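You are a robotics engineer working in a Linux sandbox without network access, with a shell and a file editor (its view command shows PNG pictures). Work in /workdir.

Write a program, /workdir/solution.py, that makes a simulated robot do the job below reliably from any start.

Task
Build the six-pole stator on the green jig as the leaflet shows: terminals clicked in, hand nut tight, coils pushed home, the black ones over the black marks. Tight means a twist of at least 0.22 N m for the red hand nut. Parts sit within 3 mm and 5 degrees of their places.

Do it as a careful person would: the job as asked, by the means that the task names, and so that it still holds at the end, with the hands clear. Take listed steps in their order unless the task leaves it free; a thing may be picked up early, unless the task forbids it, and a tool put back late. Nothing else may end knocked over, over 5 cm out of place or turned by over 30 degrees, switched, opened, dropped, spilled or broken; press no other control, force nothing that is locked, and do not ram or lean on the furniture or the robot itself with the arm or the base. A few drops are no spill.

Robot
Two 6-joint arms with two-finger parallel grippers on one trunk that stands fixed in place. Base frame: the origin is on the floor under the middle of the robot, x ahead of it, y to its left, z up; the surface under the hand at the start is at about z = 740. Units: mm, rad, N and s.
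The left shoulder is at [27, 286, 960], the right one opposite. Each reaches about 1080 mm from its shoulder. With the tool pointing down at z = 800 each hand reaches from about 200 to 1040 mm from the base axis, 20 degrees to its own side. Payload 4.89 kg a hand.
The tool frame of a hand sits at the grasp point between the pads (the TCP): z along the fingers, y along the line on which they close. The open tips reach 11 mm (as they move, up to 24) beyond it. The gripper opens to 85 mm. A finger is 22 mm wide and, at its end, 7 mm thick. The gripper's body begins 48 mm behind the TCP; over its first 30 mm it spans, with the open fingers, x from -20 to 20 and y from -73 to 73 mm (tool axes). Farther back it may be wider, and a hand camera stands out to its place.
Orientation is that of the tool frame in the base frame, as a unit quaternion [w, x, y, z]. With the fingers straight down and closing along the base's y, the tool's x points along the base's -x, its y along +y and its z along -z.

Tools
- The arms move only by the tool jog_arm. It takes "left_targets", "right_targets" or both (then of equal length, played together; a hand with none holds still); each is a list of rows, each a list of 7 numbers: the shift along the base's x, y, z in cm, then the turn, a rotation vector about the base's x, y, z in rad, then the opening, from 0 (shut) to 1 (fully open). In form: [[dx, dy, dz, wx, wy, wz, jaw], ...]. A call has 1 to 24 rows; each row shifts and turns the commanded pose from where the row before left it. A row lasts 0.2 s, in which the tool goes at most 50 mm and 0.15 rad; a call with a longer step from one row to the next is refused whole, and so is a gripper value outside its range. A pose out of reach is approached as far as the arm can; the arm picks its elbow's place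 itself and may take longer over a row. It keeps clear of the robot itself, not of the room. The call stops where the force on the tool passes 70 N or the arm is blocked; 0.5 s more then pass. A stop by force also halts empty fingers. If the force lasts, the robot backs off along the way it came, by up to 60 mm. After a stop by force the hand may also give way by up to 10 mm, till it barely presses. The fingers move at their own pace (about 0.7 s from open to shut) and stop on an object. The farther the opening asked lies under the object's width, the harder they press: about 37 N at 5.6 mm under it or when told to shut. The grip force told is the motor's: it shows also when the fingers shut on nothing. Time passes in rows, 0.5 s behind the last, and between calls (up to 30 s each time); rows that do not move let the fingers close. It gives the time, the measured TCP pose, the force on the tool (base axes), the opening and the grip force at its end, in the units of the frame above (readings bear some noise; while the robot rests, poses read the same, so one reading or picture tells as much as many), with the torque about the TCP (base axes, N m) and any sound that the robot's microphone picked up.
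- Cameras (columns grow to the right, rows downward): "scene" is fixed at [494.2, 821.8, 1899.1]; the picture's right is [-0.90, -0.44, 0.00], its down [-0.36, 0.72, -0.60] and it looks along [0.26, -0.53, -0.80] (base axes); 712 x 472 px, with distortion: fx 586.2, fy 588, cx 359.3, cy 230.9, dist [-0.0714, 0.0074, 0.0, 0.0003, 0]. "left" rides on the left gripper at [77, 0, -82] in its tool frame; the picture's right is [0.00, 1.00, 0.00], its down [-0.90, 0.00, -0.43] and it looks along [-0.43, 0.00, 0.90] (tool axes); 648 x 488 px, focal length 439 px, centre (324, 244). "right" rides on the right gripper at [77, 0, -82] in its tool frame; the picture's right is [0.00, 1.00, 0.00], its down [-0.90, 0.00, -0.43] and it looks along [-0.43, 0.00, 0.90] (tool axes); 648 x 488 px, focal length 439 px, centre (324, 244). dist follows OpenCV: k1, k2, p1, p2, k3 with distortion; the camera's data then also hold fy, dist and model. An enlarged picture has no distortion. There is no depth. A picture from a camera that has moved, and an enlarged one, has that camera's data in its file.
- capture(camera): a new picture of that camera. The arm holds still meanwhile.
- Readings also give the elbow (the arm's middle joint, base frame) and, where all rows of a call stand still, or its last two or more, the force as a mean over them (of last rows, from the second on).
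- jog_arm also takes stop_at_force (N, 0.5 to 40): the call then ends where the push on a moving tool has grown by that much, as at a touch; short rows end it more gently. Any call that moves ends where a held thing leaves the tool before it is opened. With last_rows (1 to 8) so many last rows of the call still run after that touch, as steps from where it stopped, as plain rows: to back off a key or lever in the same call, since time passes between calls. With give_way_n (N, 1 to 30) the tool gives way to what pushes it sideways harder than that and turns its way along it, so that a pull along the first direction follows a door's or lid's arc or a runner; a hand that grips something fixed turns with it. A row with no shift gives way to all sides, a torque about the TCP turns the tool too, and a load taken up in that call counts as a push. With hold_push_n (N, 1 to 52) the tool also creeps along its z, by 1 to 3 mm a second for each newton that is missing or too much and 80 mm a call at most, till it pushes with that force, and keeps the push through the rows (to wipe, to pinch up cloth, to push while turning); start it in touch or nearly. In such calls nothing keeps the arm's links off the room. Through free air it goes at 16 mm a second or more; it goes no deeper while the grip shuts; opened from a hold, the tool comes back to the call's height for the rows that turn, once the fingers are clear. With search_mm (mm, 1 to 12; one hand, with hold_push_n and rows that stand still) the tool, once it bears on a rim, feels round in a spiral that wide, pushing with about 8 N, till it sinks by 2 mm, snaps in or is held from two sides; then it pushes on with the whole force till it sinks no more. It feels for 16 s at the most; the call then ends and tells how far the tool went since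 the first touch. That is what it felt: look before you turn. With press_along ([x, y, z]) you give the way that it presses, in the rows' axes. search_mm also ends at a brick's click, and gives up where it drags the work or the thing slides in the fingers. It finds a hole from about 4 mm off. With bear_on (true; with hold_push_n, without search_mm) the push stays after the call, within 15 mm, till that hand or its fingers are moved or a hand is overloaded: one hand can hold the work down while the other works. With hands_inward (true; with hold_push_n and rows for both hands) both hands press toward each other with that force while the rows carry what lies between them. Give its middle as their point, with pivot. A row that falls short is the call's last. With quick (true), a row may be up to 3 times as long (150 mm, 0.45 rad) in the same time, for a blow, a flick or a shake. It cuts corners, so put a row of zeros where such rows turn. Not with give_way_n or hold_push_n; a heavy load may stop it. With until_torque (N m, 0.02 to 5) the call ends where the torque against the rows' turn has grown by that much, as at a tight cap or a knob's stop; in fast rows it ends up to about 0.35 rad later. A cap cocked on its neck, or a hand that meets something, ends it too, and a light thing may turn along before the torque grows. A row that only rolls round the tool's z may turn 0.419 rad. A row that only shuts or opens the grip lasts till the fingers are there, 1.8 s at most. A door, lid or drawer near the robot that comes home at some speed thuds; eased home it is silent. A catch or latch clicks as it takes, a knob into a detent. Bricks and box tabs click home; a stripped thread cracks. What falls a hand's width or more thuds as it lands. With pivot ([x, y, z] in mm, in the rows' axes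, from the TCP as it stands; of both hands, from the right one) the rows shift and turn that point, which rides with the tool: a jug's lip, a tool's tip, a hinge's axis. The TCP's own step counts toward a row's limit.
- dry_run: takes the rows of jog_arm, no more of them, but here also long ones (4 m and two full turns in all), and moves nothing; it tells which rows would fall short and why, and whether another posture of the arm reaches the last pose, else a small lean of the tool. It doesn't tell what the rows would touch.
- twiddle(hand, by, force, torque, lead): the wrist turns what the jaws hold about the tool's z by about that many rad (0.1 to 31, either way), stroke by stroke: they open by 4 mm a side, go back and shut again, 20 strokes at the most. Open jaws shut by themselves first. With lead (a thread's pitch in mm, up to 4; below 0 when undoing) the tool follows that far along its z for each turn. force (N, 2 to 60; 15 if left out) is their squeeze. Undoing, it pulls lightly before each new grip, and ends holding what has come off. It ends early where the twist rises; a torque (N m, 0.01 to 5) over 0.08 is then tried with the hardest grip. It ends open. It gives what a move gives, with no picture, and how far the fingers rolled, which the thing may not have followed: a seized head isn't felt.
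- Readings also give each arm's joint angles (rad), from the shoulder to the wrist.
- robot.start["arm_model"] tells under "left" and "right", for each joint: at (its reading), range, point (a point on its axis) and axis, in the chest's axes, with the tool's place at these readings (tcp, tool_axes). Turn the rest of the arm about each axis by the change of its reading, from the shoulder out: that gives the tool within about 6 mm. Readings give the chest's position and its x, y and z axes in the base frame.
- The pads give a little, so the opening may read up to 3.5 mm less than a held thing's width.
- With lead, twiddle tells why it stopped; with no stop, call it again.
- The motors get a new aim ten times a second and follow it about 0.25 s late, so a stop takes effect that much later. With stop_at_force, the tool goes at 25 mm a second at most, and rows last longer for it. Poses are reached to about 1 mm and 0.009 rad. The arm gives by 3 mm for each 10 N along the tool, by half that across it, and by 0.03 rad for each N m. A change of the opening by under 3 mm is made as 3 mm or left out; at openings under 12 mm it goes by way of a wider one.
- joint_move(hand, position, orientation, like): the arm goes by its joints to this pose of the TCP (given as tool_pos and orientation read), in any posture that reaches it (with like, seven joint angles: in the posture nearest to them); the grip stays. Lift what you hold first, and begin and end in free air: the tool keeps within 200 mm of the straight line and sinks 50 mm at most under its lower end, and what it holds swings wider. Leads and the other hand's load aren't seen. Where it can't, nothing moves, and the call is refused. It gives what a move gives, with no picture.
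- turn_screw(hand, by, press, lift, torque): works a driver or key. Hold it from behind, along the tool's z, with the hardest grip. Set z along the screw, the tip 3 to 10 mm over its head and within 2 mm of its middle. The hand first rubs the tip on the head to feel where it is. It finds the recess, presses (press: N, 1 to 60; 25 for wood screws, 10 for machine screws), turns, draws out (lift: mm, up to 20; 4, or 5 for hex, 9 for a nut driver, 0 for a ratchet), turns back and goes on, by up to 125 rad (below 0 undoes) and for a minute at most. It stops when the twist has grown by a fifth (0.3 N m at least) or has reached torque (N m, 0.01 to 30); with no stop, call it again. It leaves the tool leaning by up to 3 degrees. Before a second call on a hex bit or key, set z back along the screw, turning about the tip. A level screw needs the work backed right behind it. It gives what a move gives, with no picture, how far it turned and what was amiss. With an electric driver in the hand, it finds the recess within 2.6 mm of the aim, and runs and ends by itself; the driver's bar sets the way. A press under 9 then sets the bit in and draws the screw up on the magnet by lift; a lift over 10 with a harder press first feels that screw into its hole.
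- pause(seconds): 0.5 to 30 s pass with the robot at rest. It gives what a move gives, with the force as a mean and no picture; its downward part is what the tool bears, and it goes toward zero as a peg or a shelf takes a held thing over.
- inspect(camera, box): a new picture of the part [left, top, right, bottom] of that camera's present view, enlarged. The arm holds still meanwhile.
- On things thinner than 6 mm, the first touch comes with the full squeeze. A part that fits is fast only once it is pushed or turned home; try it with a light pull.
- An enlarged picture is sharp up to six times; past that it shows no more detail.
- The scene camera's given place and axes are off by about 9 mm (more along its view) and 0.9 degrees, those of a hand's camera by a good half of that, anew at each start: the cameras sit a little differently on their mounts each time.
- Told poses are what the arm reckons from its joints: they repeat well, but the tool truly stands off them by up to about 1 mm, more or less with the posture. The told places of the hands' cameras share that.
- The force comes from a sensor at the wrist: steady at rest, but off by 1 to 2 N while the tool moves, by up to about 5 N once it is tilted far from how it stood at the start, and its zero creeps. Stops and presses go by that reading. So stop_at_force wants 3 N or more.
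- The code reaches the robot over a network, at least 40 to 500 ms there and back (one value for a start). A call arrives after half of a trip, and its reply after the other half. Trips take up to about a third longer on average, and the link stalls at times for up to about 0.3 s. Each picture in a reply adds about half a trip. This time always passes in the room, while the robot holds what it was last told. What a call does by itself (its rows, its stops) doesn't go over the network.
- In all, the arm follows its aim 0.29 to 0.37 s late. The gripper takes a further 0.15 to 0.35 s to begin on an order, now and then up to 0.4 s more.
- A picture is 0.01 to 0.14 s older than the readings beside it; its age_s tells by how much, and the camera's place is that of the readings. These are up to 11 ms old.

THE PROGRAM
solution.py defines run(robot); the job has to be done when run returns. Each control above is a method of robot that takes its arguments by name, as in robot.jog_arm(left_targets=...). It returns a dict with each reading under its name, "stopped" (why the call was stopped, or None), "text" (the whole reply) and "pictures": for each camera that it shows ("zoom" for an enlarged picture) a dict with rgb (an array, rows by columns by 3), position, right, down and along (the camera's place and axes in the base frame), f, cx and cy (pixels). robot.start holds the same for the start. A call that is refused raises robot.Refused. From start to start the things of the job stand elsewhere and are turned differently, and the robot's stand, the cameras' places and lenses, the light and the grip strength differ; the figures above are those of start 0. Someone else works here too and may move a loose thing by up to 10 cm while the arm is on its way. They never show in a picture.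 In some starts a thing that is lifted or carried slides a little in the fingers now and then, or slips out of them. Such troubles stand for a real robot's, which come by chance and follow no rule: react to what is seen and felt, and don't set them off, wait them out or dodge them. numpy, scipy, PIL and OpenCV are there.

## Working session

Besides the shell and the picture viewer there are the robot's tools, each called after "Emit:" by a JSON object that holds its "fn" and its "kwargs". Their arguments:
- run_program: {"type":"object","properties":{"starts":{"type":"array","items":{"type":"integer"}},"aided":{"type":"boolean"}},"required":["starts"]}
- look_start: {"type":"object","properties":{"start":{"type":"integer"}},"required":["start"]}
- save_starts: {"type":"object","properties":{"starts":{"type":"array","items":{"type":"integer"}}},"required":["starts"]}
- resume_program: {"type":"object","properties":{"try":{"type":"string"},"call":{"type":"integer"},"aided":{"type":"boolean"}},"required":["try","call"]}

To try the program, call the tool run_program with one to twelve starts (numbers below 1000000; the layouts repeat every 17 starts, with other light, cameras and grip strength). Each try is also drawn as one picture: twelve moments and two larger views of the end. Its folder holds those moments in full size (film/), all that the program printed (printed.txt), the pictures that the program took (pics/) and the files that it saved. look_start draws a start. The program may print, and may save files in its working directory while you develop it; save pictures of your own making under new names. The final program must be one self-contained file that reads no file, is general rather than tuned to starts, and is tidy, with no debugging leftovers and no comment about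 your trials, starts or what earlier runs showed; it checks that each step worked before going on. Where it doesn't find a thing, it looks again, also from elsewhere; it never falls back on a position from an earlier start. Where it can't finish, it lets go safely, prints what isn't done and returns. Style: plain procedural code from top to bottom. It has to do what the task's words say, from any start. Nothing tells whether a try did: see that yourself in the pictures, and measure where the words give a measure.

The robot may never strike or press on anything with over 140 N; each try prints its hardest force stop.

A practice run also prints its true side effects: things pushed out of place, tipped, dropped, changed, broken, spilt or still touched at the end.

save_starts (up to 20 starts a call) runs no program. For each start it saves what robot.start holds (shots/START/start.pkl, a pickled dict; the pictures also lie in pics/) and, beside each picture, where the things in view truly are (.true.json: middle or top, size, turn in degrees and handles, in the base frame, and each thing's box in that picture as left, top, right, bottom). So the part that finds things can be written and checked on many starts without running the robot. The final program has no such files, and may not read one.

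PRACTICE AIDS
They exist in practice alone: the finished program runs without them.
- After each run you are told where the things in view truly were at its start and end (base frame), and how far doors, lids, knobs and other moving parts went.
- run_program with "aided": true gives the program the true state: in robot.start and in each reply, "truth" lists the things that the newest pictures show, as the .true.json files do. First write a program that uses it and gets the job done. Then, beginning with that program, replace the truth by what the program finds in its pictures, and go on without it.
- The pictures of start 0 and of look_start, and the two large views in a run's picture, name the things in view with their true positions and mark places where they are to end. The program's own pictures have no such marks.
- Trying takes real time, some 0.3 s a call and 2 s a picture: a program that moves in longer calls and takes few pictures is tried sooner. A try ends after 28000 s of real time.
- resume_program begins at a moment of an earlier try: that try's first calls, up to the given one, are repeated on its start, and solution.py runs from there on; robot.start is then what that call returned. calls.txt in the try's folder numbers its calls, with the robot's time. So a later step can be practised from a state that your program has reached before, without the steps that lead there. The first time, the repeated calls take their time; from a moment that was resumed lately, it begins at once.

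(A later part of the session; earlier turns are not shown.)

```bash
cd /workdir && cat src/e_survey.py src/g_plan.py
```

```text
# ----------------------------------------------------------------------------
# Finding the jig, and by it how the hand cameras truly sit.
# ----------------------------------------------------------------------------

OVERVIEW = [(x * side, y) for y, side in ((300, 1), (70, -1), (-150, 1), (-370, -1)) for x in (-125, 125)]


def nearer_hand(point):
    return min(HANDS, key=lambda hand: math.dist(arms[hand]["base"], point))


def view_from_above(point, distance=390.0, lean=0.0, swing=0.0):
    """A whole view of this point, or None if no hand can take one."""
    for hand in (nearer_hand(point), other(nearer_hand(point))):
        T = viewing_pose(hand, point, distance, 0.0, lean, swing)
        if T is not None:
            travel(hand, T, FULL_OPENING)
            return look(hand)
    return None


def table_relative(view):
    """The picture's colours as multiples of the table's."""
    if "relative" not in view:
        image = smooth_image(view) + 1
        sample = image[::4, ::4].reshape(-1, 3)
        sample = sample[(sample.min(1) > 0.62 * sample.max(1)) & (sample.sum(1) >= np.median(sample.sum(1)))]
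        view["relative"] = image / (np.median(sample, 0) if len(sample) > 50 else 150.0).astype(np.float32)
    return view["relative"]


def blobs(view, mask, height):
    """Place, on a level plane, and seen area in square mm of each patch of the mask."""
    _, _, sizes, middles = cv2.connectedComponentsWithStats(mask.astype(np.uint8))
    found = []
    for size, middle in zip(sizes[1:, cv2.CC_STAT_AREA], middles[1:]):
        point = point_at(view, middle, height)
        if size >= 8 and np.linalg.norm(point - view["T"][:3, 3]) < 620:
            found.append((point, size * (project(view, point)[1] / view["f"]) ** 2))
    return found


def best_of(fits):
    return max(fits, key=lambda result: result[1], default=(None, 0.0))


def find_jig():
    """Looks over the table until it sees the jig. Returns its rough pose, or None."""
    for x, y in ((700, 100), (780, 200), (620, 0), (780, -100), (600, 300), (600, -280), (800, 420), (800, -380), (450, 0)):
        view = view_from_above(np.array([x, y, cell["table"]]), 430)
        if view is None:
            continue
        red, green, blue = table_relative(view).transpose(2, 0, 1)
        for point, area in blobs(view, (green > 1.25 * red) & (green > 1.08 * blue), cell["table"] + 12):
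            if 11000 < area < 28000:
                seat = np.r_[point[:2], cell["table"] + JIG_HEIGHT]
                results = seek(view, JIG, [pose(seat) @ spin(a * DEG) for a in range(0, 360, 4)], 35, 1.2)
                T, share = best_of(fit([view], JIG, T, (15, 15, 15, 0.02, 0.02, 0.1), (4, 3, 2, 1.2, 0.8)) for _, T in results[:4])
                if share > 0.6:
                    return T
    return None


def calibrate(hand, jig):
    """Looks at the jig from several sides and works out where the camera sits. Returns the jig's pose or None."""
    seen = []
    middle = place(jig, (0, 0, -5))
    for roll, lean, swing in ((0, -0.3, 0), (-1.2, 0, 0), (-2.2, 0.3, 0), (0, 0.6, 0.5), (0, 0.6, -0.5), (1.2, 0, 0), (2.2, 0.3, 0)):
        T = viewing_pose(hand, middle, 260, roll, lean, swing)
        if T is None or place(T, (0, 0, 11))[2] < cell["table"] + TRAVEL_HEIGHT:
            continue
        travel(hand, T, FULL_OPENING)
        view = look(hand, middle, 80)
        for _, T in seek(view, JIG, [jig @ spin(a * DEG) for a in (-3, 0, 3)], 25)[:1]:
            T, share = fit([view], JIG, T, (15, 15, 15, 0.03, 0.03, 0.05), (3, 2, 1.2, 0.7, 0.4, 0.3))
            if share > 0.6:
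                seen.append((view["tool"], inverse(view["T"]) @ T))
    if len(seen) < 4:
        return None

    def unpack(x):
        return pose(x[:3], turn(x[3:6])), jig @ pose(x[6:9], turn(x[9:12]))

    def misses(x):
        mount, T = unpack(x)
        errors = [inverse(T) @ tool @ CAMERA_MOUNT @ mount @ in_camera for tool, in_camera in seen]
        return np.concatenate([np.r_[E[:3, 3], 150 * turn_of(E[:3, :3])] / 0.2 for E in errors] + [x[:3] / 6, x[3:6] / 0.01])

    solved = least_squares(misses, np.zeros(12), loss="soft_l1")
    solved = least_squares(misses, solved.x, loss="cauchy", f_scale=2.0)
    arms[hand]["mount"], T = unpack(solved.x)
    return T


def locate_jig():
    """Finds the jig and makes both arms agree on its place."""
    rough = find_jig()
    by_right = None if rough is None else calibrate("right", rough)
    by_left = None if by_right is None else calibrate("left", rough)
    if by_left is None:
        return False
    cell["jig"] = pose(by_left[:3, 3]) @ spin(math.atan2(by_left[1, 0], by_left[0, 0]))
    cell["table"] = by_left[2, 3] - JIG_HEIGHT
    arms["right"]["shift"] = (by_left - by_right)[:3, 3]
    return True


# ----------------------------------------------------------------------------
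# Choosing how to hold a part. A grip is the tool's pose in the part's frame.
# ----------------------------------------------------------------------------

def grips(uses, point, width, axes, approaches, asides, depths, cost=0.0):
    """Grips that close along the axes. Approach 0 comes from above; the tips pass the point by a depth."""
    family = []
    for axis in axes:
        for angle in approaches:
            along = turn(angle * DEG * axis) @ (-Z if abs(axis[2]) < 0.5 else -X)
            across = np.cross(axis, along)
            for aside in asides:
                for rank, depth in enumerate(depths):
                    tcp = point + aside * across + (depth - tip_reach(width - 2)) * along
                    family.append(dict(uses=uses, G=pose(tcp, np.array([across, axis, along]).T), width=width,
                                       cost=cost + abs(aside) / 8 + rank / 2))
    return family


def corner_grips(heights, width, axis, up, depth, cost):
    """Slanted grips that pinch a low thing, at these heights on its axis, with the pads' lowest corners."""
    family = []
    for height, side, angle in itertools.product(heights, (1, -1), (25, -25, 40, -40, 50, -50, 58, -58, 65, -65)):
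        along = turn(angle * DEG * axis) @ -up
        across = np.cross(side * axis, along)
        tcp = height * Z - depth * up + 11 * np.sign(across @ up) * across - tip_reach(width - 2) * along
        family.append(dict(uses="shift", G=pose(tcp, np.array([across, side * axis, along]).T), width=width, cost=cost))
    return family


def headings(first, step):
    return [heading(a * DEG) for a in range(first, 360, step)]


def spins(step):
    return np.array([spin(a * DEG) for a in range(0, 360, step)])


ALL_ROUND, SLIGHT, SIDEWAYS = range(0, 360, 15), (0, 15, -15, 30, -30), range(45, 316, 15)
RIVET_UP = RESTS["rivet"][1][0]
COIL_GRIPS = (grips("build shift", 0 * Z, 26.9, [Y], SLIGHT, [0], [4, -2])
              + grips("shift", 0 * Z, 26.9, [Y], ALL_ROUND, [0, 8, -8, 15, -15], [2, -5], 0.5)
              + grips("shift", 0 * Z, 20.0, [X], ALL_ROUND, [0, 8, -8, 16, -16], [2, -3, -7], 0.5)
              + grips("shift", 0 * Z, 29.0, [Z], ALL_ROUND, [0, 8, -8, 15, -15], [2, -4], 1.0))
GRIPS = {
    "pack": grips("build shift", 2.3 * Z, 64.6, headings(30, 60), [0], [0], [3.0, 1.5]),
    "rivet": (grips("build shift", 22 * Z, 9.4, [Y], (*SLIGHT, 45, -45), [0, 5, -5], [3.5, 2.5])
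              + grips("take", 22 * Z, 9.4, [Y], [0], [0], [3.5])
              + grips("give", 12 * Z, 5.0, [Y], (81.5, -81.5), [7, -7], [2.6, 2.0])
              + grips("shift", 9 * Z, 5.0, [Y], (81.5, -81.5), [0, 6, -6], [2.2], 1.0)
              + grips("shift", 22 * Z, 9.4, [Y], (81.5, -81.5), [0, 8, -8], [3.5], 1.0)
              + grips("shift", 12 * Z, 24.0, [Z, -Z], (0, 15, 30), [0, 7, -7], [2.0], 2.5)
              + corner_grips((6, 14), 5.0, Y, RIVET_UP, 2.0, 1.5) + corner_grips([22], 9.4, Y, RIVET_UP, 3.7, 1.5)),
    "plate": (grips("build shift", 3 * Z, 55.0, headings(0, 15), [0], [0], [2.2])
              + grips("shift", 3 * Z, 55.0, headings(0, 30), SLIGHT[1:], [7, -7], [1.2], 1.0)),
    "terminal": (grips("build take", 15 * Z, 8.8, [Y], [0], [0], [4.0])
                 + grips("give", -1.8 * Z, 8.8, [Y], (90, -90), [0], [3.6, 2.8])
                 + grips("shift", 12 * Z, 8.8, [Y], SIDEWAYS, [0, 8, -8, 14, -14], [3.6, 2.4])
                 + grips("shift", 9.5 * Z, 19.0, [Z, -Z], (0, 15, 30), [0, 7.5, -7.5], [3.0, 2.0], 1.5)
                 + corner_grips((7, 12, 17), 8.8, Y, X, 3.5, 1.0) + corner_grips([9.5], 19.0, Z, X, 3.5, 2.0)),
    "collar": (grips("build shift", 14 * Z, 32.0, [Y], SLIGHT, [0], [4, 1])
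               + grips("shift", 10 * Z, 32.0, [Y], ALL_ROUND, [0, 8, -8], [4, 1], 0.5)),
    "nut": (grips("build shift", 14 * Z, 35.4, [heading(30 * DEG)], [0], [0], [4, 1])
            + grips("shift", 14 * Z, 35.4, [heading(30 * DEG)], ALL_ROUND, [0, 5, -5], [5, 2], 0.5)
            + grips("shift", 14 * Z, 14.0, [Z, -Z], (0, 15, 30, 45), [0, 5, -5], [-11.5], 1.5)),
    "black coil": COIL_GRIPS,
    "copper coil": COIL_GRIPS,
}

# The turns that leave a part as it was.
HALF_TURNS = np.array([np.eye(4)] + [pose(R=turn(math.pi * axis)) for axis in (X, Y, Z)])
SYMMETRIES = {"pack": spins(360), "rivet": spins(15), "plate": spins(360), "terminal": spins(15), "collar": spins(15),
              "nut": spins(60), "black coil": HALF_TURNS, "copper coil": HALF_TURNS}

# The sides up, best first, with which a part may be set down to be gripped anew.
SET_DOWN = {"pack": [Z], "rivet": [RIVET_UP], "plate": [Z], "terminal": [X], "collar": [Z, X], "nut": [Z, Y, -Z],
            "black coil": [Z, Y, X], "copper coil": [Z, Y, X]}
HOVER = 30.0


def grips_for(kind, use):
    return sorted((grip for grip in GRIPS[kind] if use in grip["uses"]), key=lambda grip: grip["cost"])


def surroundings(part=None, care=2.0):
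    """The slabs of what is fixed or built, those of the other loose parts, and how far to keep from the latter."""
    return cell["fixtures"] + slabs_of(cell["built"]), slabs_of([old for old in cell["parts"] if old is not part]), care


def room_among(around, points):
    """By how much the points keep clear of the surroundings; zero or less if they don't."""
    fixed, loose, care = around
    room = clearance(fixed, points, 6.0) - 0.5 if points[:, 2].min() > cell["table"] + 0.4 else 0.0
    return room and min(room, clearance(loose, points, 8.0) - care)


def swept(points, back):
    """The points at several places on the way back, and on the way up from there."""
    return np.vstack([points + by for by in (0.15 * back, 0.35 * back, 0.65 * back, back, back + 20 * Z, back + 45 * Z)])


def access(kind, grip, T, around, taking):
    """An opening and a way back with which the gripper gets to and from a part at this pose, and their cost; or None.

    The way is straight up. To take a part, it may also run along the tool or level, away from the jig.
    """
    tool, width, body = T @ grip["G"], grip["width"], place(T, POINTS[kind][::4])
    outward = unit((place(T, MIDDLES[kind]) - cell["jig"][:3, 3]) * [1, 1, 0])
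    backs = [HOVER * Z] + [-45 * tool[:3, 2], 35 * outward + 3 * Z] * taking
    shut_room = room_among(around, place(tool, gripper_points(width - 2)))
    for opening, narrow in ((min(FULL_OPENING, width + 13), 0.0), (width + 6, 0.7)) if shut_room > 0 else ():
        wide = place(tool, gripper_points(opening))
        for rank, back in enumerate(backs) if room_among(around, wide) > 0 else ():
            points = np.vstack([wide, swept(wide, back)])
            room = min(shut_room, room_among(around, points))
            if room > 0 and clearance(SHAPES[kind]["slabs"], place(inverse(T), points), 1.0) > 0.3:
                if not taking or clearance(work_slabs(), swept(body, back), 1.0) > min(-1.0, clearance(work_slabs(), body) - 0.5):
                    return dict(opening=opening, back=back, cost=max(0.0, 3 - room) / 3 + narrow + 0.3 * rank)
    return None


def suits(kind, grip):
    """Whether the fingers, as they close, meet the part at the grip's width and not before."""
    if "suits" not in grip:
        gaps = [clearance(SHAPES[kind]["slabs"], place(grip["G"], gripper_points(grip["width"] + by)), 1.0) for by in (1, -3)]
        grip["suits"] = gaps[0] > -0.3 and gaps[1] < 0.3
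    return grip["suits"]


def tried_in_vain(tools):
    """For each of the tool's poses, how often one much like it has failed in this step."""
    return sum((np.linalg.norm(tools[..., :3, 3] - T[:3, 3], axis=-1) < 6) & (np.abs(tools[..., :3, 1] @ T[:3, 1]) > 0.95)
               for T in cell["failed"])


def best_hold(hand, kind, grip, poses, around, most, taking=False, bound=99.0):
    """Of these poses of a part, the one at which the hand holds it best by this grip, leaning by most degrees; or None."""
    tools = poses @ grip["G"]
    tilt = np.arccos(np.clip(-tools[:, 2, 2], -1, 1)) / DEG
    stretch, roll, _ = posture(hand, tools)
    costs = tilt / 15 + np.abs(roll) / 6 + np.maximum(stretch - 0.95, 0) * 25 + 3 * tried_in_vain(tools)
    best, possible = None, (tilt < most) & reachable(hand, tools, roll_limit=ROLL_LIMIT - 0.1)
    for k in np.argsort(costs):
        if costs[k] > (best["cost"] if best else bound) - 0.2:
            break
        hold = possible[k] and access(kind, grip, poses[k], around, taking)
        if hold and (best is None or hold["cost"] + costs[k] < best["cost"]):
            best = dict(hold, hand=hand, grip=grip, T=poses[k], cost=hold["cost"] + costs[k])
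    return best


def best_move(part, use, targets, around):
    """The best pair of holds that takes the part from where it is to one of the target poses, or None."""
    kind, most, best, least = part["kind"], 50 if use == "build" else 67, None, 99.0
    for grip, hand in itertools.product(grips_for(kind, use), HANDS):
        cost = grip["cost"] + 0.4 * (hand != "left")
        if cost < least and suits(kind, grip):
            start = best_hold(hand, kind, grip, part["T"] @ SYMMETRIES[kind], around, most, True, least - cost)
            end = start and best_hold(hand, kind, grip, targets, around, most, False, least - cost - start["cost"])
            if end and cost + start["cost"] + end["cost"] < least:
                best, least = (start, end), cost + start["cost"] + end["cost"]
    return best


def release_poses(step):
    return cell["jig"] @ step["seat"] @ pose(step["way"] * step["release"]) @ SYMMETRIES[step["kind"]]


def meeting_pose(giver, give, take):
    """Where a part is held for the handover: ahead of the robot, with both tools leaning down toward it."""
    a, b = give["G"][:3, 2], take["G"][:3, 2]
    up, leftward = -unit(a + b), unit(a - b) * (1 if giver == "right" else -1)
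    return pose((cell["jig"][0, 3] - 170, 0, cell["table"] + 110), np.array([np.cross(leftward, up), leftward, up]))


def best_handover(part, targets, around):
    """Holds for one hand to pick the part up, and for the other to take it over and to seat it; or None."""
    kind, options = part["kind"], []
    for giver in HANDS:
        for take in grips_for(kind, "take"):
            end = best_hold(other(giver), kind, take, targets, around, 10)
            for give in grips_for(kind, "give") if end else ():
                start = suits(kind, give) and best_hold(giver, kind, give, part["T"] @ SYMMETRIES[kind], around, 25, True)
                meeting = meeting_pose(giver, give, take)
                for turned_take in (take["G"], spin(math.pi) @ take["G"]) if start else ():
                    if reachable(giver, meeting @ give["G"]) and reachable(other(giver), meeting @ turned_take):
                        camera_below = (meeting @ turned_take)[2, 0] < 0
                        cost = give["cost"] + start["cost"] + end["cost"] + 2 * camera_below + (giver == "left")
                        options.append((cost, start, dict(T=meeting, grip=dict(take, G=turned_take)), end))
    return min(options, key=lambda option: option[0])[1:] if options else None


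def free_spot(part):
    """A clear spot of the table, before the jig, that both hands reach."""
    fixed, loose, _ = surroundings(part)
    spots = [np.r_[cell["jig"][:2, 3] + (x, y), cell["table"]] for x in (-150, -180, -210) for y in range(-240, 121, 30)]
    spots = [spot for spot in spots if all(reachable(hand, pose(spot + 20 * Z, DOWN), 0.93) for hand in HANDS)]
    return max(spots, key=lambda spot: clearance(fixed + loose, spot[None] + 8 * Z, 85.0) - 0.05 * abs(spot[1]))


def set_down_poses(kind, up, spot):
    return np.concatenate([resting(kind, up, a * DEG, spot + 0.8 * Z) @ SYMMETRIES[kind] for a in range(0, 360, 30)])


def best_shift(part, around):
    """Holds that set the part down at a free spot, if possible with its best side up; or None."""
    kind, spot = part["kind"], free_spot(part)
    for up in SET_DOWN[kind]:
        holds = best_move(part, "shift", set_down_poses(kind, up, spot), around)
        if holds:
            return holds
    return None


def pushing_pose(points, way, R, opening):
    """The pose, turned thus, at which the shut fingertips, or one of the open ones, are low and just behind these points."""
    tips = gripper_points(opening)
    tips = tips[(tips[:, 2] > tip_reach(opening) - 16) & (tips[:, 1] > -20)] @ R.T
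    rise = points[:, 2].min() + 2.0 - tips[:, 2].min()
    low = tips[tips[:, 2] + rise < max(points[:, 2].mean() + 2, points[:, 2].min() + 5)]
    shift = (points.mean(0) - low.mean(0)) * [1, 1, 0] + rise * Z
    return pose(shift + way * ((points @ way).min() - ((low + shift) @ way).max() - 2), R)


def pushes(points, fixed):
    """Cost, tool pose, shift and opening for each push that would bring a part with these points farther into the open."""
    walls = [piece for piece in fixed if top_of(piece) > points[:, 2].min() + 3]
    touch = min(-1.0, clearance(walls, points) - 0.5)
    for angle, length in itertools.product(range(0, 360, 15), (42, 24)):
        way = heading(angle * DEG)
        if clearance(walls, np.vstack([points + way * d + Z for d in range(4, length, 4)]), 1.0) > touch:
            gain = clearance(walls, swept(points + way * length, HOVER * Z), 25.0)
            for tilt, toward in [(0, angle)] + list(itertools.product((20, 35, 47, 55, 63), range(0, 360, 30))):
                for roll, opening in itertools.product(range(0, 360, 90), (0.0, FULL_OPENING)):
                    R = turn(toward * DEG * Z) @ turn(tilt * DEG * Y) @ DOWN @ turn(roll * DEG * Z)
                    T = pushing_pose(points, way, R, opening)
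                    yield tilt / 15 + opening / 100 - gain / 4 - length / 50 + 3 * tried_in_vain(T), T, way * length, opening


def best_nudge(part):
    """How to push a part that can't be gripped where it lies; or None."""
    around = surroundings(part, 0.0)
    for _, T, push, opening in sorted(pushes(place(part["T"], POINTS[part["kind"]][::4]), around[0]), key=lambda option: option[0]):
        hands = [hand for hand in HANDS if reachable(hand, np.array([T, shifted(T, push)])).all()]
        body, back = place(T, gripper_points(opening)), -45 * T[:3, 2]
        if (hands and all(room_among(around, body + s * push) > 0.5 for s in np.linspace(0, 1, 7))
                and all(room_among(around, swept(body + by, back)) > 0 for by in (0, push))
                and clearance(slabs_of([part]), np.vstack([body, swept(body, back)]), 1.0) > 0.3):
            return dict(hand=hands[0], T=T, push=push, opening=opening, back=back)
    return None


def plan(part, step):
    """What to do with the part ("build", "shift" or "nudge") and how; or None twice."""
    targets = release_poses(step)
    for around in (surroundings(part), surroundings(part, -3.0)):
        holds = best_move(part, "build", targets, around) or best_handover(part, targets, around)
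        if holds:
            return "build", holds
        holds = best_shift(part, around)
        if holds:
            return "shift", holds
    push = best_nudge(part)
    return push and "nudge", push
```

```bash
cd /workdir && cat src/f_find.py
```

```text
# ----------------------------------------------------------------------------
# Finding the fixtures and the loose parts. A part is a dict of kind and pose.
# ----------------------------------------------------------------------------

def middle_of(part):
    return place(part["T"], MIDDLES[part["kind"]])


def slabs_of(parts):
    return [piece for part in parts for piece in moved_slabs(SHAPES[part["kind"]]["slabs"], part["T"])]


def jig_slabs():
    return moved_slabs(JIG["slabs"], cell["jig"])


def add_fixture(shape, T):
    cell["fixtures"] += moved_slabs(shape["slabs"], T)


def top_of(piece):
    return place(inverse(piece["back"]), piece["high"])[2]


def ground_under(point):
    """The point of the table, or of a low fixture on it, that lies under this one."""
    tops = [top_of(piece) for piece in cell["fixtures"] if outline_distance(piece, *place(piece["back"], point)[:2]) < 0]
    return np.r_[point[:2], max([cell["table"]] + [top for top in tops if top < cell["table"] + PEDESTAL_HEIGHT + 1])]


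def covered(view, slabs, point, margin=1.0):
    """Whether the line of sight through the point, down to the table, meets one of the slabs."""
    end = point_at(view, project(view, point)[0], cell["table"])
    return hidden(slabs, end[None], view["T"][:3, 3], margin)[0]


def find_fixtures(views):
    """Adds the jig, the leaflet and the racks to the things to keep clear of."""
    add_fixture(JIG, cell["jig"])
    level, flat = pose((0, 0, cell["table"])), (8, 8, 0.5, 0.001, 0.001, 0.05)
    leaflets = []
    for view in views:
        red, green, blue = table_relative(view).transpose(2, 0, 1)
        for point, area in blobs(view, (green > 1.35 * red) & (green > 1.1 * blue), cell["table"] + 44):
            if 600 < area < 5000 and not covered(view, cell["fixtures"], point):
                facing = shifted(level, point * [1, 1, 0]) @ spin(math.atan2(point[1], point[0]))
                guesses = [facing @ spin(a * DEG) @ pose((-22, y, 0)) for a in range(-36, 37, 4) for y in (121, -40)]
                leaflets += seek(view, LEAFLET, guesses, 30, 2.5)[:1]
    leaflets.sort(key=lambda result: -result[0])
    T, share = best_of(fit(views, LEAFLET, T, flat, (8, 5, 3, 2), most=200) for _, T in leaflets[:4])
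    if share > 0.35:
        add_fixture(LEAFLET, T)
    racks = [(score, T, view) for view in views
             for score, T in sweep(view, RACK, [level @ spin(a * DEG) for a in range(0, 180, 10)], 3.0, 2)[:6]]
    for _, T, view in sorted(racks, key=lambda result: -result[0])[:14]:
        if not covered(view, cell["fixtures"], T[:3, 3]):
            T, share = fit(views, RACK, T, flat, (4, 3, 2, 1.2), cell["fixtures"], most=200)
            if share > 0.45:
                add_fixture(RACK, T)


def rest_poses(kind, at, step):
    return [resting(kind, up, a * DEG, at) for up, period in RESTS[kind] for a in np.arange(0, max(period, 1), step)]


def colour_patches(view):
    """For each coloured kind, its pixels and the least and most area that it shows."""
    red, green, blue = table_relative(view).transpose(2, 0, 1)
    hue = (green - blue) / np.maximum(red - blue, 1e-3)
    warm = (red > 1.35 * blue) & (red > 0.2) & (red > green)
    grey = cv2.resize(green, None, fx=0.25, fy=0.25, interpolation=cv2.INTER_AREA)
    around = cv2.resize(cv2.medianBlur(np.clip(100 * grey, 0, 255).astype(np.uint8), 25), green.shape[::-1]) / 100
    copper = warm & (hue > 0.26) & (hue < 0.52)
    return [("plate", warm & (hue > 0.1) & (hue < 0.36) & (red < 2.5 * blue), 600, 2200),
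            ("nut", warm & (hue < 0.14), 300, 1600),
            ("copper coil", copper & (red > 2.7 * blue), 70, 900),
            ("black coil", (green < 0.5 * around) & (red < 1.2 * blue) & (green < 1.15 * blue), 130, 1100),
            ("terminal", warm & (hue > 0.52) & (hue < 0.85) & (red > 1.5 * blue), 50, 230),
            ("rivet", copper, 45, 200)]


def coil_kind(view, T):
    """Tells a coil's kind by the colour of its winding; None if that doesn't show."""
    spots = np.array([(x, 12.7 * y + 6 * z * s, 13.9 * z + 6 * y * s) for x in (-5, 0, 5) for s in (-1, 0, 1)
                      for y, z in ((1, 0), (-1, 0), (0, 1), (0, -1))])
    pixels = project(view, place(T, spots))[0]
    shown = in_frame(view, pixels) & ~hidden(slabs_of([dict(kind="black coil", T=T)]) + view["fingers"],
                                             place(T, spots), view["T"][:3, 3])
    red, green, blue = table_relative(view)[tuple(np.round(pixels[shown]).astype(int).T[::-1])].T
    if np.sum(red > 1.8 * blue) > max(2, 0.3 * len(red)):
        return "copper coil"
    return "black coil" if np.sum((green < 0.6) & (red < 1.3 * blue)) > max(3, 0.6 * len(red)) else None


def parts_in(view, kinds, rigour=1.0):
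    """The loose parts of these kinds that a whole view shows, roughly placed. With less rigour, poor fits count too."""
    found = []
    cover = [piece for piece in cell["fixtures"] if top_of(piece) > cell["table"] + 25] + slabs_of(cell["built"])
    cover += moved_slabs(MARKS, cell["jig"])

    def is_free(point, margin=1.0):
        return (math.dist(point, cell["jig"][:3, 3]) < 600 and in_frame(view, project(view, point)[0], 12)
                and not covered(view, cover + view["fingers"], point, margin))

    def weigh(kind, guesses, least):
        T, share = best_of(fit([view], SHAPES[kind], T, (3, 3, 0.5, 0.01, 0.01, 0.1), (SIZES[kind] / 10 + 0.5, 1.5, 1.0),
                               cover, most=200) for T in guesses)
        kind = coil_kind(view, T) if share > rigour * least and "coil" in kind else kind
        if share > rigour * least and kind:
            found.append(dict(kind=kind, T=T, share=share))
            cover.extend(slabs_of(found[-1:]))

    def sweep_for(kind, up, height, grain, least):
        yaws = range(0, 60, 6) if kind == "pack" else range(0, 1 if up is Z else 180, 10)
        guesses = [resting(kind, up, a * DEG, (cell["table"] + height) * Z) for a in yaws]
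        for score, T in sweep(view, SHAPES[kind], guesses, grain, 4)[:12]:
            if score > 0.1 and is_free(place(T, MIDDLES[kind]), 15):
                weigh(kind, [T], least)

    for part in cell["parts"]:
        if is_free(middle_of(part)):
            weigh(part["kind"], [part["T"]], 0.75)
    for height in (PEDESTAL_HEIGHT, 0) if "pack" in kinds else ():
        sweep_for("pack", Z, height, 3.0, 0.6)
    for kind, mask, least, most in colour_patches(view):
        for point, area in blobs(view, mask, cell["table"] + 14):
            if kind in kinds and least < area < most and is_free(point, 15 if kind == "plate" else 1):
                at = np.r_[point[:2], cell["table"] + PEDESTAL_HEIGHT] if kind == "plate" else ground_under(point)
                results = seek(view, SHAPES[kind], rest_poses(kind, at, 15), 0.5 * SIZES[kind] + 8, max(0.9, SIZES[kind] / 16))
                weigh(kind, [T for _, T in results[:3]], 0.68 if kind == "black coil" else 0.55)
    for up in (Z, X) if "collar" in kinds else ():
        sweep_for("collar", up, 0, 1.5, 0.5 if up is Z else 0.65)
    return found


def overlap(a, b):
    if math.dist(middle_of(a)[:2], middle_of(b)[:2]) < max(9, 0.55 * SIZES[a["kind"]], 0.55 * SIZES[b["kind"]]):
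        return True
    return clearance(slabs_of([a]), place(b["T"], POINTS[b["kind"]][::5]), 1.0) < -2.0


def merit(part):
    """A large shape that fits is surer than a small one."""
    return part["share"] + 0.2 * math.log(SIZES[part["kind"]])


def notice(view, kinds):
    """Enters what the view shows in the list of loose parts, and comes to doubt what it should show but doesn't."""
    seen = parts_in(view, kinds)
    for part in list(seen):
        rivals = [old for old in cell["parts"] if overlap(old, part)]
        if all(merit(part) > merit(old) - 0.15 * (old["kind"] == part["kind"]) for old in rivals):
            forget(*rivals)
            cell["parts"].append(part)
        seen += [old for old in rivals if old["kind"] == part["kind"]]
    for old in list(cell["parts"]):
        if not any(old is part for part in seen) and in_plain_sight(view, middle_of(old), SIZES[old["kind"]]):
            old["share"] -= 0.2
            if old["share"] < 0.35:
                forget(old)


def in_plain_sight(view, point, size):
    pixel, depth = project(view, point)
    return depth < 450 and in_frame(view, pixel, 20 + size * view["f"] / depth) and not covered(view, view["fingers"], point, 10)


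def forget(*parts):
    cell["parts"] = [part for part in cell["parts"] if not any(part is gone for gone in parts)]


def survey():
    views = [view_from_above(np.r_[cell["jig"][:2, 3] + spot, cell["table"]]) for spot in OVERVIEW]
    views = [view for view in views if view]
    find_fixtures(views)
    while views:
        notice(views.pop(0), SHAPES)
    for part in cell["parts"]:
        if part["kind"] in ("pack", "plate"):
            add_fixture(PEDESTAL, pose(np.r_[part["T"][:2, 3], cell["table"]]))


# ----------------------------------------------------------------------------
# Close looks.
# ----------------------------------------------------------------------------

def keyed(views, kind, T):
    """Of the turns that look alike, the one that has the keyway where the views show it."""
    if kind not in ("pack", "plate"):
        return T
    top = pose((0, 0, POINTS[kind][:, 2].max()))
    turns = [T @ spin(a * DEG) for a in range(0, 360, RESTS[kind][0][1])]
    return max(turns, key=lambda P: fit(views, KEYWAY, P @ top, [0.05] * 3 + [0.001] * 3, (0.3,))[1])


def work_slabs():
    return jig_slabs() + slabs_of(cell["built"])


def cover_slabs():
    """What may hide a loose part: the work and the loose parts that are fairly sure."""
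    return work_slabs() + slabs_of([part for part in cell["parts"] if part["share"] > 0.7])


def plausible(kind, T):
    """Whether the part, at this pose, stays out of the table and the work."""
    points = place(T, POINTS[kind][::3])
    return points[:, 2].min() > cell["table"] - 4 and clearance(work_slabs(), points, 1.0) > -2.5


def in_sight(part, eye):
    """The share of the part that the work doesn't hide from this eye."""
    points = POINTS[part["kind"]][::len(POINTS[part["kind"]]) // 100]
    return 1 - hidden(work_slabs(), place(part["T"], points) + Z, eye).mean()


def viewpoints(part, first=None):
    """Hands and poses from which the part shows well, best first; given a first one, those that add another side."""
    point, options = middle_of(part), []
    usual = "left" if part["kind"] != "terminal" and reachable("left", pose(point, DOWN), 0.96) else nearer_hand(point)
    for hand in first[:1] if first else HANDS:
        for lean in (0.0, 0.45):
            for swing in (0.0, 0.6, -0.6, 1.3, -1.3, 2.0, -2.0, 2.7, -2.7):
                T = viewing_pose(hand, point, 235, 0.0, lean, swing * (1 if hand == "left" else -1))
                if T is None or place(T, gripper_points(FULL_OPENING))[:, 2].min() < cell["table"] + 60:
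                    continue
                eye = camera_pose(hand, T)[:3, 3]
                worth = in_sight(part, eye) - 0.05 * abs(swing) - 0.1 * lean - 0.2 * (hand != usual)
                if first:
                    worth += 2 * min(0.53, np.linalg.norm(unit(eye - point) - unit(camera_pose(*first)[:3, 3] - point)))
                options.append((worth, hand, T))
    return [option[1:] for option in sorted(options, key=lambda option: -option[0])]


def go_to_view(part, first=None):
    """Takes a hand to a good viewpoint. Returns that, or None if it gets to none."""
    return next((option for option in viewpoints(part, first)[:3] if travel(*option, FULL_OPENING)), None)


def any_poses(kind, middle):
    """Poses about a middle for all ways in which the part can lie, propped up or not."""
    most, step = {"pack": (56, 8), "plate": (60, 10), "nut": (180, 15), "rivet": (180, 15), "terminal": (180, 15)}.get(kind, (90, 15))
    period = 1 if kind in ("rivet", "terminal", "collar") else RESTS[kind][0][1]
    turns = [turn(tilt * DEG * heading(toward)) @ turn(yaw * DEG * Z) for tilt in range(0, most + 1, step)
             for toward in np.linspace(0, 2 * math.pi, 1 + round(300 / step * math.sin(tilt * DEG)), endpoint=False)
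             for yaw in range(0, period, 6 if kind == "pack" else 15)]
    return [pose(middle - R @ MIDDLES[kind], R) for R in turns]


def triangulated(views, kind, T, cover):
    """Fits the pose to the first view, slides it along the line of sight to where the second shows it, and fits both.

    The two cameras' told places disagree a little, so the second is shifted to agree with the first.
    """
    shape, reach = SHAPES[kind], (1.2, 0.7, 0.4, 0.3)
    sight = turn_between(Z, unit(place(T, MIDDLES[kind]) - views[0]["T"][:3, 3]))
    T, share = fit(views[:1], shape, T, (2, 2, SIZES[kind] / 15, 0.07, 0.07, 0.1), (1.8, *reach), cover, sight, 300)
    if len(views) < 2 or share < 0.4:
        return T, share
    first, second = [unit(place(T, MIDDLES[kind]) - view["T"][:3, 3]) for view in views]
    across = unit(np.cross(first, second))
    guesses = [shifted(T, first * along + across * aside) for along in np.arange(-22, 23, 1.0) for aside in (-1, 0, 1)]
    for _, P in seek(views[1], shape, guesses, 0.4, 0.6, cover)[:1]:
        axes = np.array([first, across, np.cross(first, across)]).T
        P = fit(views[1:], shape, P, (3, 1, 0.01, 0.003, 0.003, 0.003), reach, cover, axes, 300)[0]
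        aside = across * ((P - T)[:3, 3] @ across)
        agreed = dict(views[1], T=shifted(views[1]["T"], -aside))
        return fit([views[0], agreed], shape, shifted(P, -aside), (2, 2, 2, 0.1, 0.1, 0.1), reach, cover)
    return T, 0.0


def pose_in(views, kind, guesses, cover, tries):
    """The pose near one of the guesses that best fits the views, and how well. The first guess is always tried."""
    results = seek(views[0], SHAPES[kind], guesses, 9, SIZES[kind] / 25, cover)
    fits = [triangulated(views, kind, T, cover) for T in guesses[:1] + [T for _, T in results[:tries]]]
    return best_of((T, share) for T, share in fits if plausible(kind, T))


def settled(kind, T):
    """The pose made to rest on the ground if it nearly does, and how much higher the part was seen."""
    middle = place(T, MIDDLES[kind])
    if kind in ("rivet", "terminal", "collar"):
        T = T @ spin(math.atan2(T[2, 1], T[2, 0]))
    for up, _ in RESTS[kind]:
        if T[2, :3] @ up > math.cos(4 * DEG):
            R = turn_between(T[:3, :3] @ up, Z) @ T[:3, :3]
            T = pose(middle - R @ MIDDLES[kind], R)
    rise = place(T, POINTS[kind])[:, 2].min() - ground_under(middle)[2]
    return (shifted(T, -rise * Z), rise) if -4.0 < rise < 2.0 else (T, 0.0)


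def examine(part):
    """Looks at a part from two sides. Returns it with its true pose, or None if it isn't there."""
    kind, point, guesses = part["kind"], middle_of(part), [part["T"]]
    first = go_to_view(part)
    if first is None:
        forget(part)
        return None
    notice(look(first[0]), SHAPES)
    part = min([old for old in cell["parts"] if old["kind"] == kind and math.dist(middle_of(old), point) < 30] or [part],
               key=lambda old: math.dist(middle_of(old), point))
    forget(part)
    point = middle_of(part)
    views = [look(first[0], point, SIZES[kind] + 10)]
    if go_to_view(part, first):
        views.append(look(first[0], point, SIZES[kind] + 10))
    floor = np.r_[point[:2], place(part["T"], POINTS[kind])[:, 2].min()]
    guesses += [part["T"]] + rest_poses(kind, floor, 4 if kind == "pack" else 10)
    T, share = pose_in(views, kind, guesses, cover_slabs(), 4)
    if share < 0.72:
        T, share = best_of([(T, share), pose_in(views, kind, any_poses(kind, point), cover_slabs(), 14)])
    if share < 0.55:
        return None
    T, rise = settled(kind, keyed(views, kind, T))
    part = dict(kind="coil" in kind and coil_kind(views[0], T) or kind, T=T, rise=rise, share=1.0)
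    forget(*[old for old in cell["parts"] if old["share"] < 0.8 and overlap(old, part)])
    cell["parts"].append(part)
    return part if part["kind"] == kind else None


# ----------------------------------------------------------------------------
# Finding a part that has fallen on or by the work, by comparing three views
# with those that were taken from the same places after the last step.
# ----------------------------------------------------------------------------

def views_of_work():
    """A view, or None, from each of three sides."""
    poses = [viewing_pose("left", cell["jig"][:3, 3], 280, roll) for roll in (-2.1, 0.0, 2.1)]
    return [look("left") if T is not None and travel("left", T, FULL_OPENING) else None for T in poses]


def change_map(view, earlier):
    """For each pixel, from -1 to 1, how surely it shows something else than in the earlier view; shadows count little."""
    size = view["rgb"].shape[1::-1]
    here = np.float32(rectangle(0.2, 0.8, 0.2, 0.8) * size)
    there = np.float32(project(earlier, [point_at(view, pixel, cell["table"] + 25) for pixel in here])[0])
    old = cv2.warpPerspective(smooth_image(earlier), cv2.getPerspectiveTransform(there, here), size, borderMode=cv2.BORDER_REPLICATE)
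    old, new = np.log(old + 10), np.log(smooth_image(view) + 10)
    old += np.median(new[::5, ::5] - old[::5, ::5], axis=(0, 1))
    change = new - np.clip(new, cv2.erode(old, None), cv2.dilate(old, None))
    light = change.mean(2)
    return np.clip(np.ptp(change, axis=2) / 0.07 + np.maximum(light / 0.12, -light / 0.25) - 1, -1, 1)


def cells_of(chart, points):
    """Flat indices of the chart's cells that the points fall into, and their depths."""
    pixels, depth = project(chart, points)
    rows, columns = chart["change"].shape
    return np.clip(pixels[..., 1], 0, rows - 1).astype(int) * columns + np.clip(pixels[..., 0], 0, columns - 1).astype(int), depth


def shown_cells(chart, points):
    """The cell that shows each point; the blank first one for those that are hidden."""
    cells, depth = cells_of(chart, points)
    return cells * ((depth < chart["depth"][cells] + 0.5) & (points[..., 2] > cell["table"] - 1))


def change_chart(view, earlier, kind, grain):
    """The change map in cells of this grain, with a blank rim, and how far off the work is in each cell.

    A part hardly shows against a built one of its own kind, so no change there tells nothing.
    """
    scale = seek_scale(view, cell["jig"][:3, 3], grain)
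    change = np.pad(cv2.resize(change_map(view, earlier), None, fx=scale, fy=scale, interpolation=cv2.INTER_AREA), 1)
    chart = dict(T=view["T"], f=view["f"] * scale, centre=(view["centre"] + 0.5) * scale + 1, change=change)
    rays = (np.argwhere(np.ones(change.shape))[:, ::-1] + 0.5 - chart["centre"]) / chart["f"]
    behind_fingers = hidden(view["fingers"], place(view["T"], 300 * np.c_[rays, np.ones(len(rays))]), view["T"][:3, 3], 1.5)
    chart["depth"] = np.where(behind_fingers, 0.0, 1e4)
    np.minimum.at(chart["depth"], *cells_of(chart, body_points(work_slabs(), 0.7 * grain)))
    for part in cell["built"]:
        if part["kind"] == kind:
            cells = shown_cells(chart, body_points(slabs_of([part]), 0.7 * grain))
            change.flat[cells] = np.maximum(change.flat[cells], 0)
    return chart


def changed_places(charts, size):
    """Up to three places about the jig where the charts agree that something of this size has come or gone."""
    steps = np.arange(-150, 150, 3.0)
    points = np.stack(np.meshgrid(steps, steps, np.arange(2, 100, 3.0)), -1) + np.r_[cell["jig"][:2, 3], cell["table"]]
    votes = np.array([chart["change"].flat[shown_cells(chart, points)] for chart in charts])
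    weight = gaussian_filter(np.maximum(votes.sum(0), 0) ** 3 * (votes.min(0) > -0.5), size / 6, mode="constant")
    places = []
    while len(places) < 3 and weight.max() > 0.02:
        places.append(points.reshape(-1, 3)[weight.argmax()])
        weight[np.linalg.norm((points - places[-1]) * (1, 1, 0.5), axis=-1) < 1.2 * size + 10] = 0
    return places


def outline_scores(charts, body, turns, middles):
    """For each turn and middle, how much more changed than unchanged area the body covers in the charts."""
    points = body @ turns.transpose(0, 2, 1) + middles[:, None]
    total = 0
    for chart in charts:
        cells = np.sort(shown_cells(chart, points), axis=1)
        total = total + (chart["change"].flat[cells] * (np.diff(cells, prepend=0) > 0)).sum(1)
    return total


def poses_by_outline(charts, kind, body, middle):
    """Poses near a middle at which the part best covers what has changed, as (score, pose), best first."""
    chance, size, batches = np.random.default_rng(0), SIZES[kind], round(0.4 * SIZES[kind])
    turns = np.resize([T[:3, :3] for T in any_poses(kind, middle)], (batches, 500, 3, 3))
    middles = middle + chance.normal(size=(batches, 500, 3)) * (1 + size / 8) * (1, 1, 2)
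    scores = np.concatenate([outline_scores(charts, body, *batch) for batch in zip(turns, middles)])
    results = []
    for k in np.argsort(-scores)[:24]:
        R, point = turns.reshape(-1, 3, 3)[k], middles.reshape(-1, 3)[k]
        for spread in np.geomspace(1, 0.12, 10):
            steps = chance.normal(size=(24, 6)) * np.linspace(0, spread, 24)[:, None]
            near = Rotation.from_rotvec(steps[:, :3] * 4 / size).as_matrix() @ R, point + steps[:, 3:] * (2 + size / 8)
            score = outline_scores(charts, body, *near)
            R, point = near[0][score.argmax()], near[1][score.argmax()]
        results.append((score.max(), pose(point - R @ MIDDLES[kind], R)))
    return sorted(results, key=lambda result: -result[0])


def poses_by_edges(views, kind, middle):
    """The poses about a middle, ranked by how well their edges show in all of the views."""
    totals = {T[:3, :3].tobytes(): [0.0, T] for T in any_poses(kind, middle)}
    for view in views:
        for score, T in seek(view, SHAPES[kind], [T for _, T in totals.values()], 3 + SIZES[kind] / 10,
                             max(0.8, SIZES[kind] / 18), work_slabs()):
            totals[T[:3, :3].tobytes()][0] += score
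    return [T for _, T in sorted(totals.values(), key=lambda result: -result[0])]


def stray_at(views, charts, kind, body, middle):
    """The pose near a changed place that best fits both outline and edges, and how well."""
    def refined(guesses):
        for T in guesses:
            T, share = fit(views, SHAPES[kind], T, (3, 3, 3, 0.15, 0.15, 0.15), (3.5, 2.5, 1.8, 1.2, 0.8, 0.6), work_slabs(), most=300)
            score = outline_scores(charts, body, T[None, :3, :3], place(T, MIDDLES[kind])[None])[0]
            yield T, share * np.clip(score / max(outlines[0][0], 40), 0, 1) * (1 if plausible(kind, T) else 0.5)

    outlines = poses_by_outline(charts, kind, body, middle)
    best = best_of(refined([T for _, T in outlines[:6]] + poses_by_edges(views, kind, place(outlines[0][1], MIDDLES[kind]))[:10]))
    return best_of([best, *refined([shifted(best[0], rise * Z) for rise in (-6, -3, 0, 3, 6)])])


def strays_in(pairs, kind):
    """Likely poses, best first, of a part that shows in the views and not in the earlier ones paired with them."""
    spacing = (len(body_points(SHAPES[kind]["slabs"], 1.0)) / 600) ** (1 / 3)
    body = body_points(SHAPES[kind]["slabs"], spacing) - MIDDLES[kind]
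    charts = [change_chart(view, earlier, kind, 1.3 * spacing) for view, earlier in pairs]
    fits = [stray_at([view for view, _ in pairs], charts, kind, body, middle) for middle in changed_places(charts, SIZES[kind])]
    return [T for T, worth in sorted(fits, key=lambda result: -result[1]) if worth > 0.2]


def stray_on_work(kind):
    """Looks for a part that lies, in whatever way, on or by the work. Returns it, or None."""
    pairs = [(view, earlier) for view, earlier in zip(views_of_work(), cell["record"]) if view and earlier]
    for T in strays_in(pairs, kind) if pairs else ():
        part = examine(dict(kind=kind, T=T))
        if part:
            return part
    return None


# ----------------------------------------------------------------------------
# Searching for a part that was moved, dropped or overlooked.
# ----------------------------------------------------------------------------

def vantage_points(lead):
    """Point, distance, lean and swing of the views to take in search of a part: about a lead, or all over the table."""
    if lead is not None:
        lead = np.r_[lead[:2], cell["table"]]
        return ([(lead, 330, 0.0, 0.0), (lead, 280, 0.5, 0.7), (lead, 280, 0.5, -0.7)]
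                + [(lead + 140 * way, 330, 0.0, 0.0) for way in headings(45, 90)])
    middle = np.r_[cell["jig"][:2, 3], cell["table"]]
    return ([(middle + (x, y, 0), 390, 0.0, 0.0) for x, y in OVERVIEW]
            + [(middle + (x * side, y, 0), 300, 0.3, 0.5 * side) for y, side in zip(range(470, -600, -170), [1, -1] * 4)
               for x in (-260, -90, 80, 250)])


def hunches(view, kind):
    """What may be a part of this kind that leans on something, and so fits no resting pose well."""
    found = [part for part in parts_in(view, [kind], 0.45) if part["kind"] == kind]
    found = [part for part in found if not any(overlap(old, part) for old in cell["parts"] if old["share"] > 0.7)]
    return sorted(found, key=lambda part: -part["share"])[:2]


def search(kind, lead=None):
    """Looks until it has found a further part of this kind. Returns it, or None."""
    known = [middle_of(part) for part in cell["parts"] if part["kind"] == kind]
    by_jig = lead is not None and math.dist(lead[:2], cell["jig"][:2, 3]) < 130
    doubtful = []
    for count, vantage in enumerate(vantage_points(lead)):
        part = stray_on_work(kind) if count == (0 if by_jig else 3) else None
        if part:
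            return part
        view = view_from_above(*vantage)
        if view:
            notice(view, SHAPES)
            doubtful += hunches(view, kind)
        candidates = sorted((part for part in cell["parts"] if part["kind"] == kind), key=lambda part: -part["share"])
        if count % 4 == 2:
            candidates, doubtful = candidates + sorted(doubtful, key=lambda part: -part["share"])[:3], []
        for part in candidates:
            if all(math.dist(middle_of(part), old) > 12 for old in known):
                known.append(middle_of(part))
                part = examine(part)
                if part:
                    return part
    return None


def find_part(kind):
    """The next part of this kind, looked at closely; one that has gone astray comes first. None if there is none."""
    lead, cell["lead"] = cell["lead"], None
    part = None if lead is None else search(kind, lead) or search(kind)
    for _ in range(8):
        known = [part for part in cell["parts"] if part["kind"] == kind]
        if part or not known:
            break
        part = examine(max(known, key=lambda part: part["share"]))
    return part or search(kind)
```

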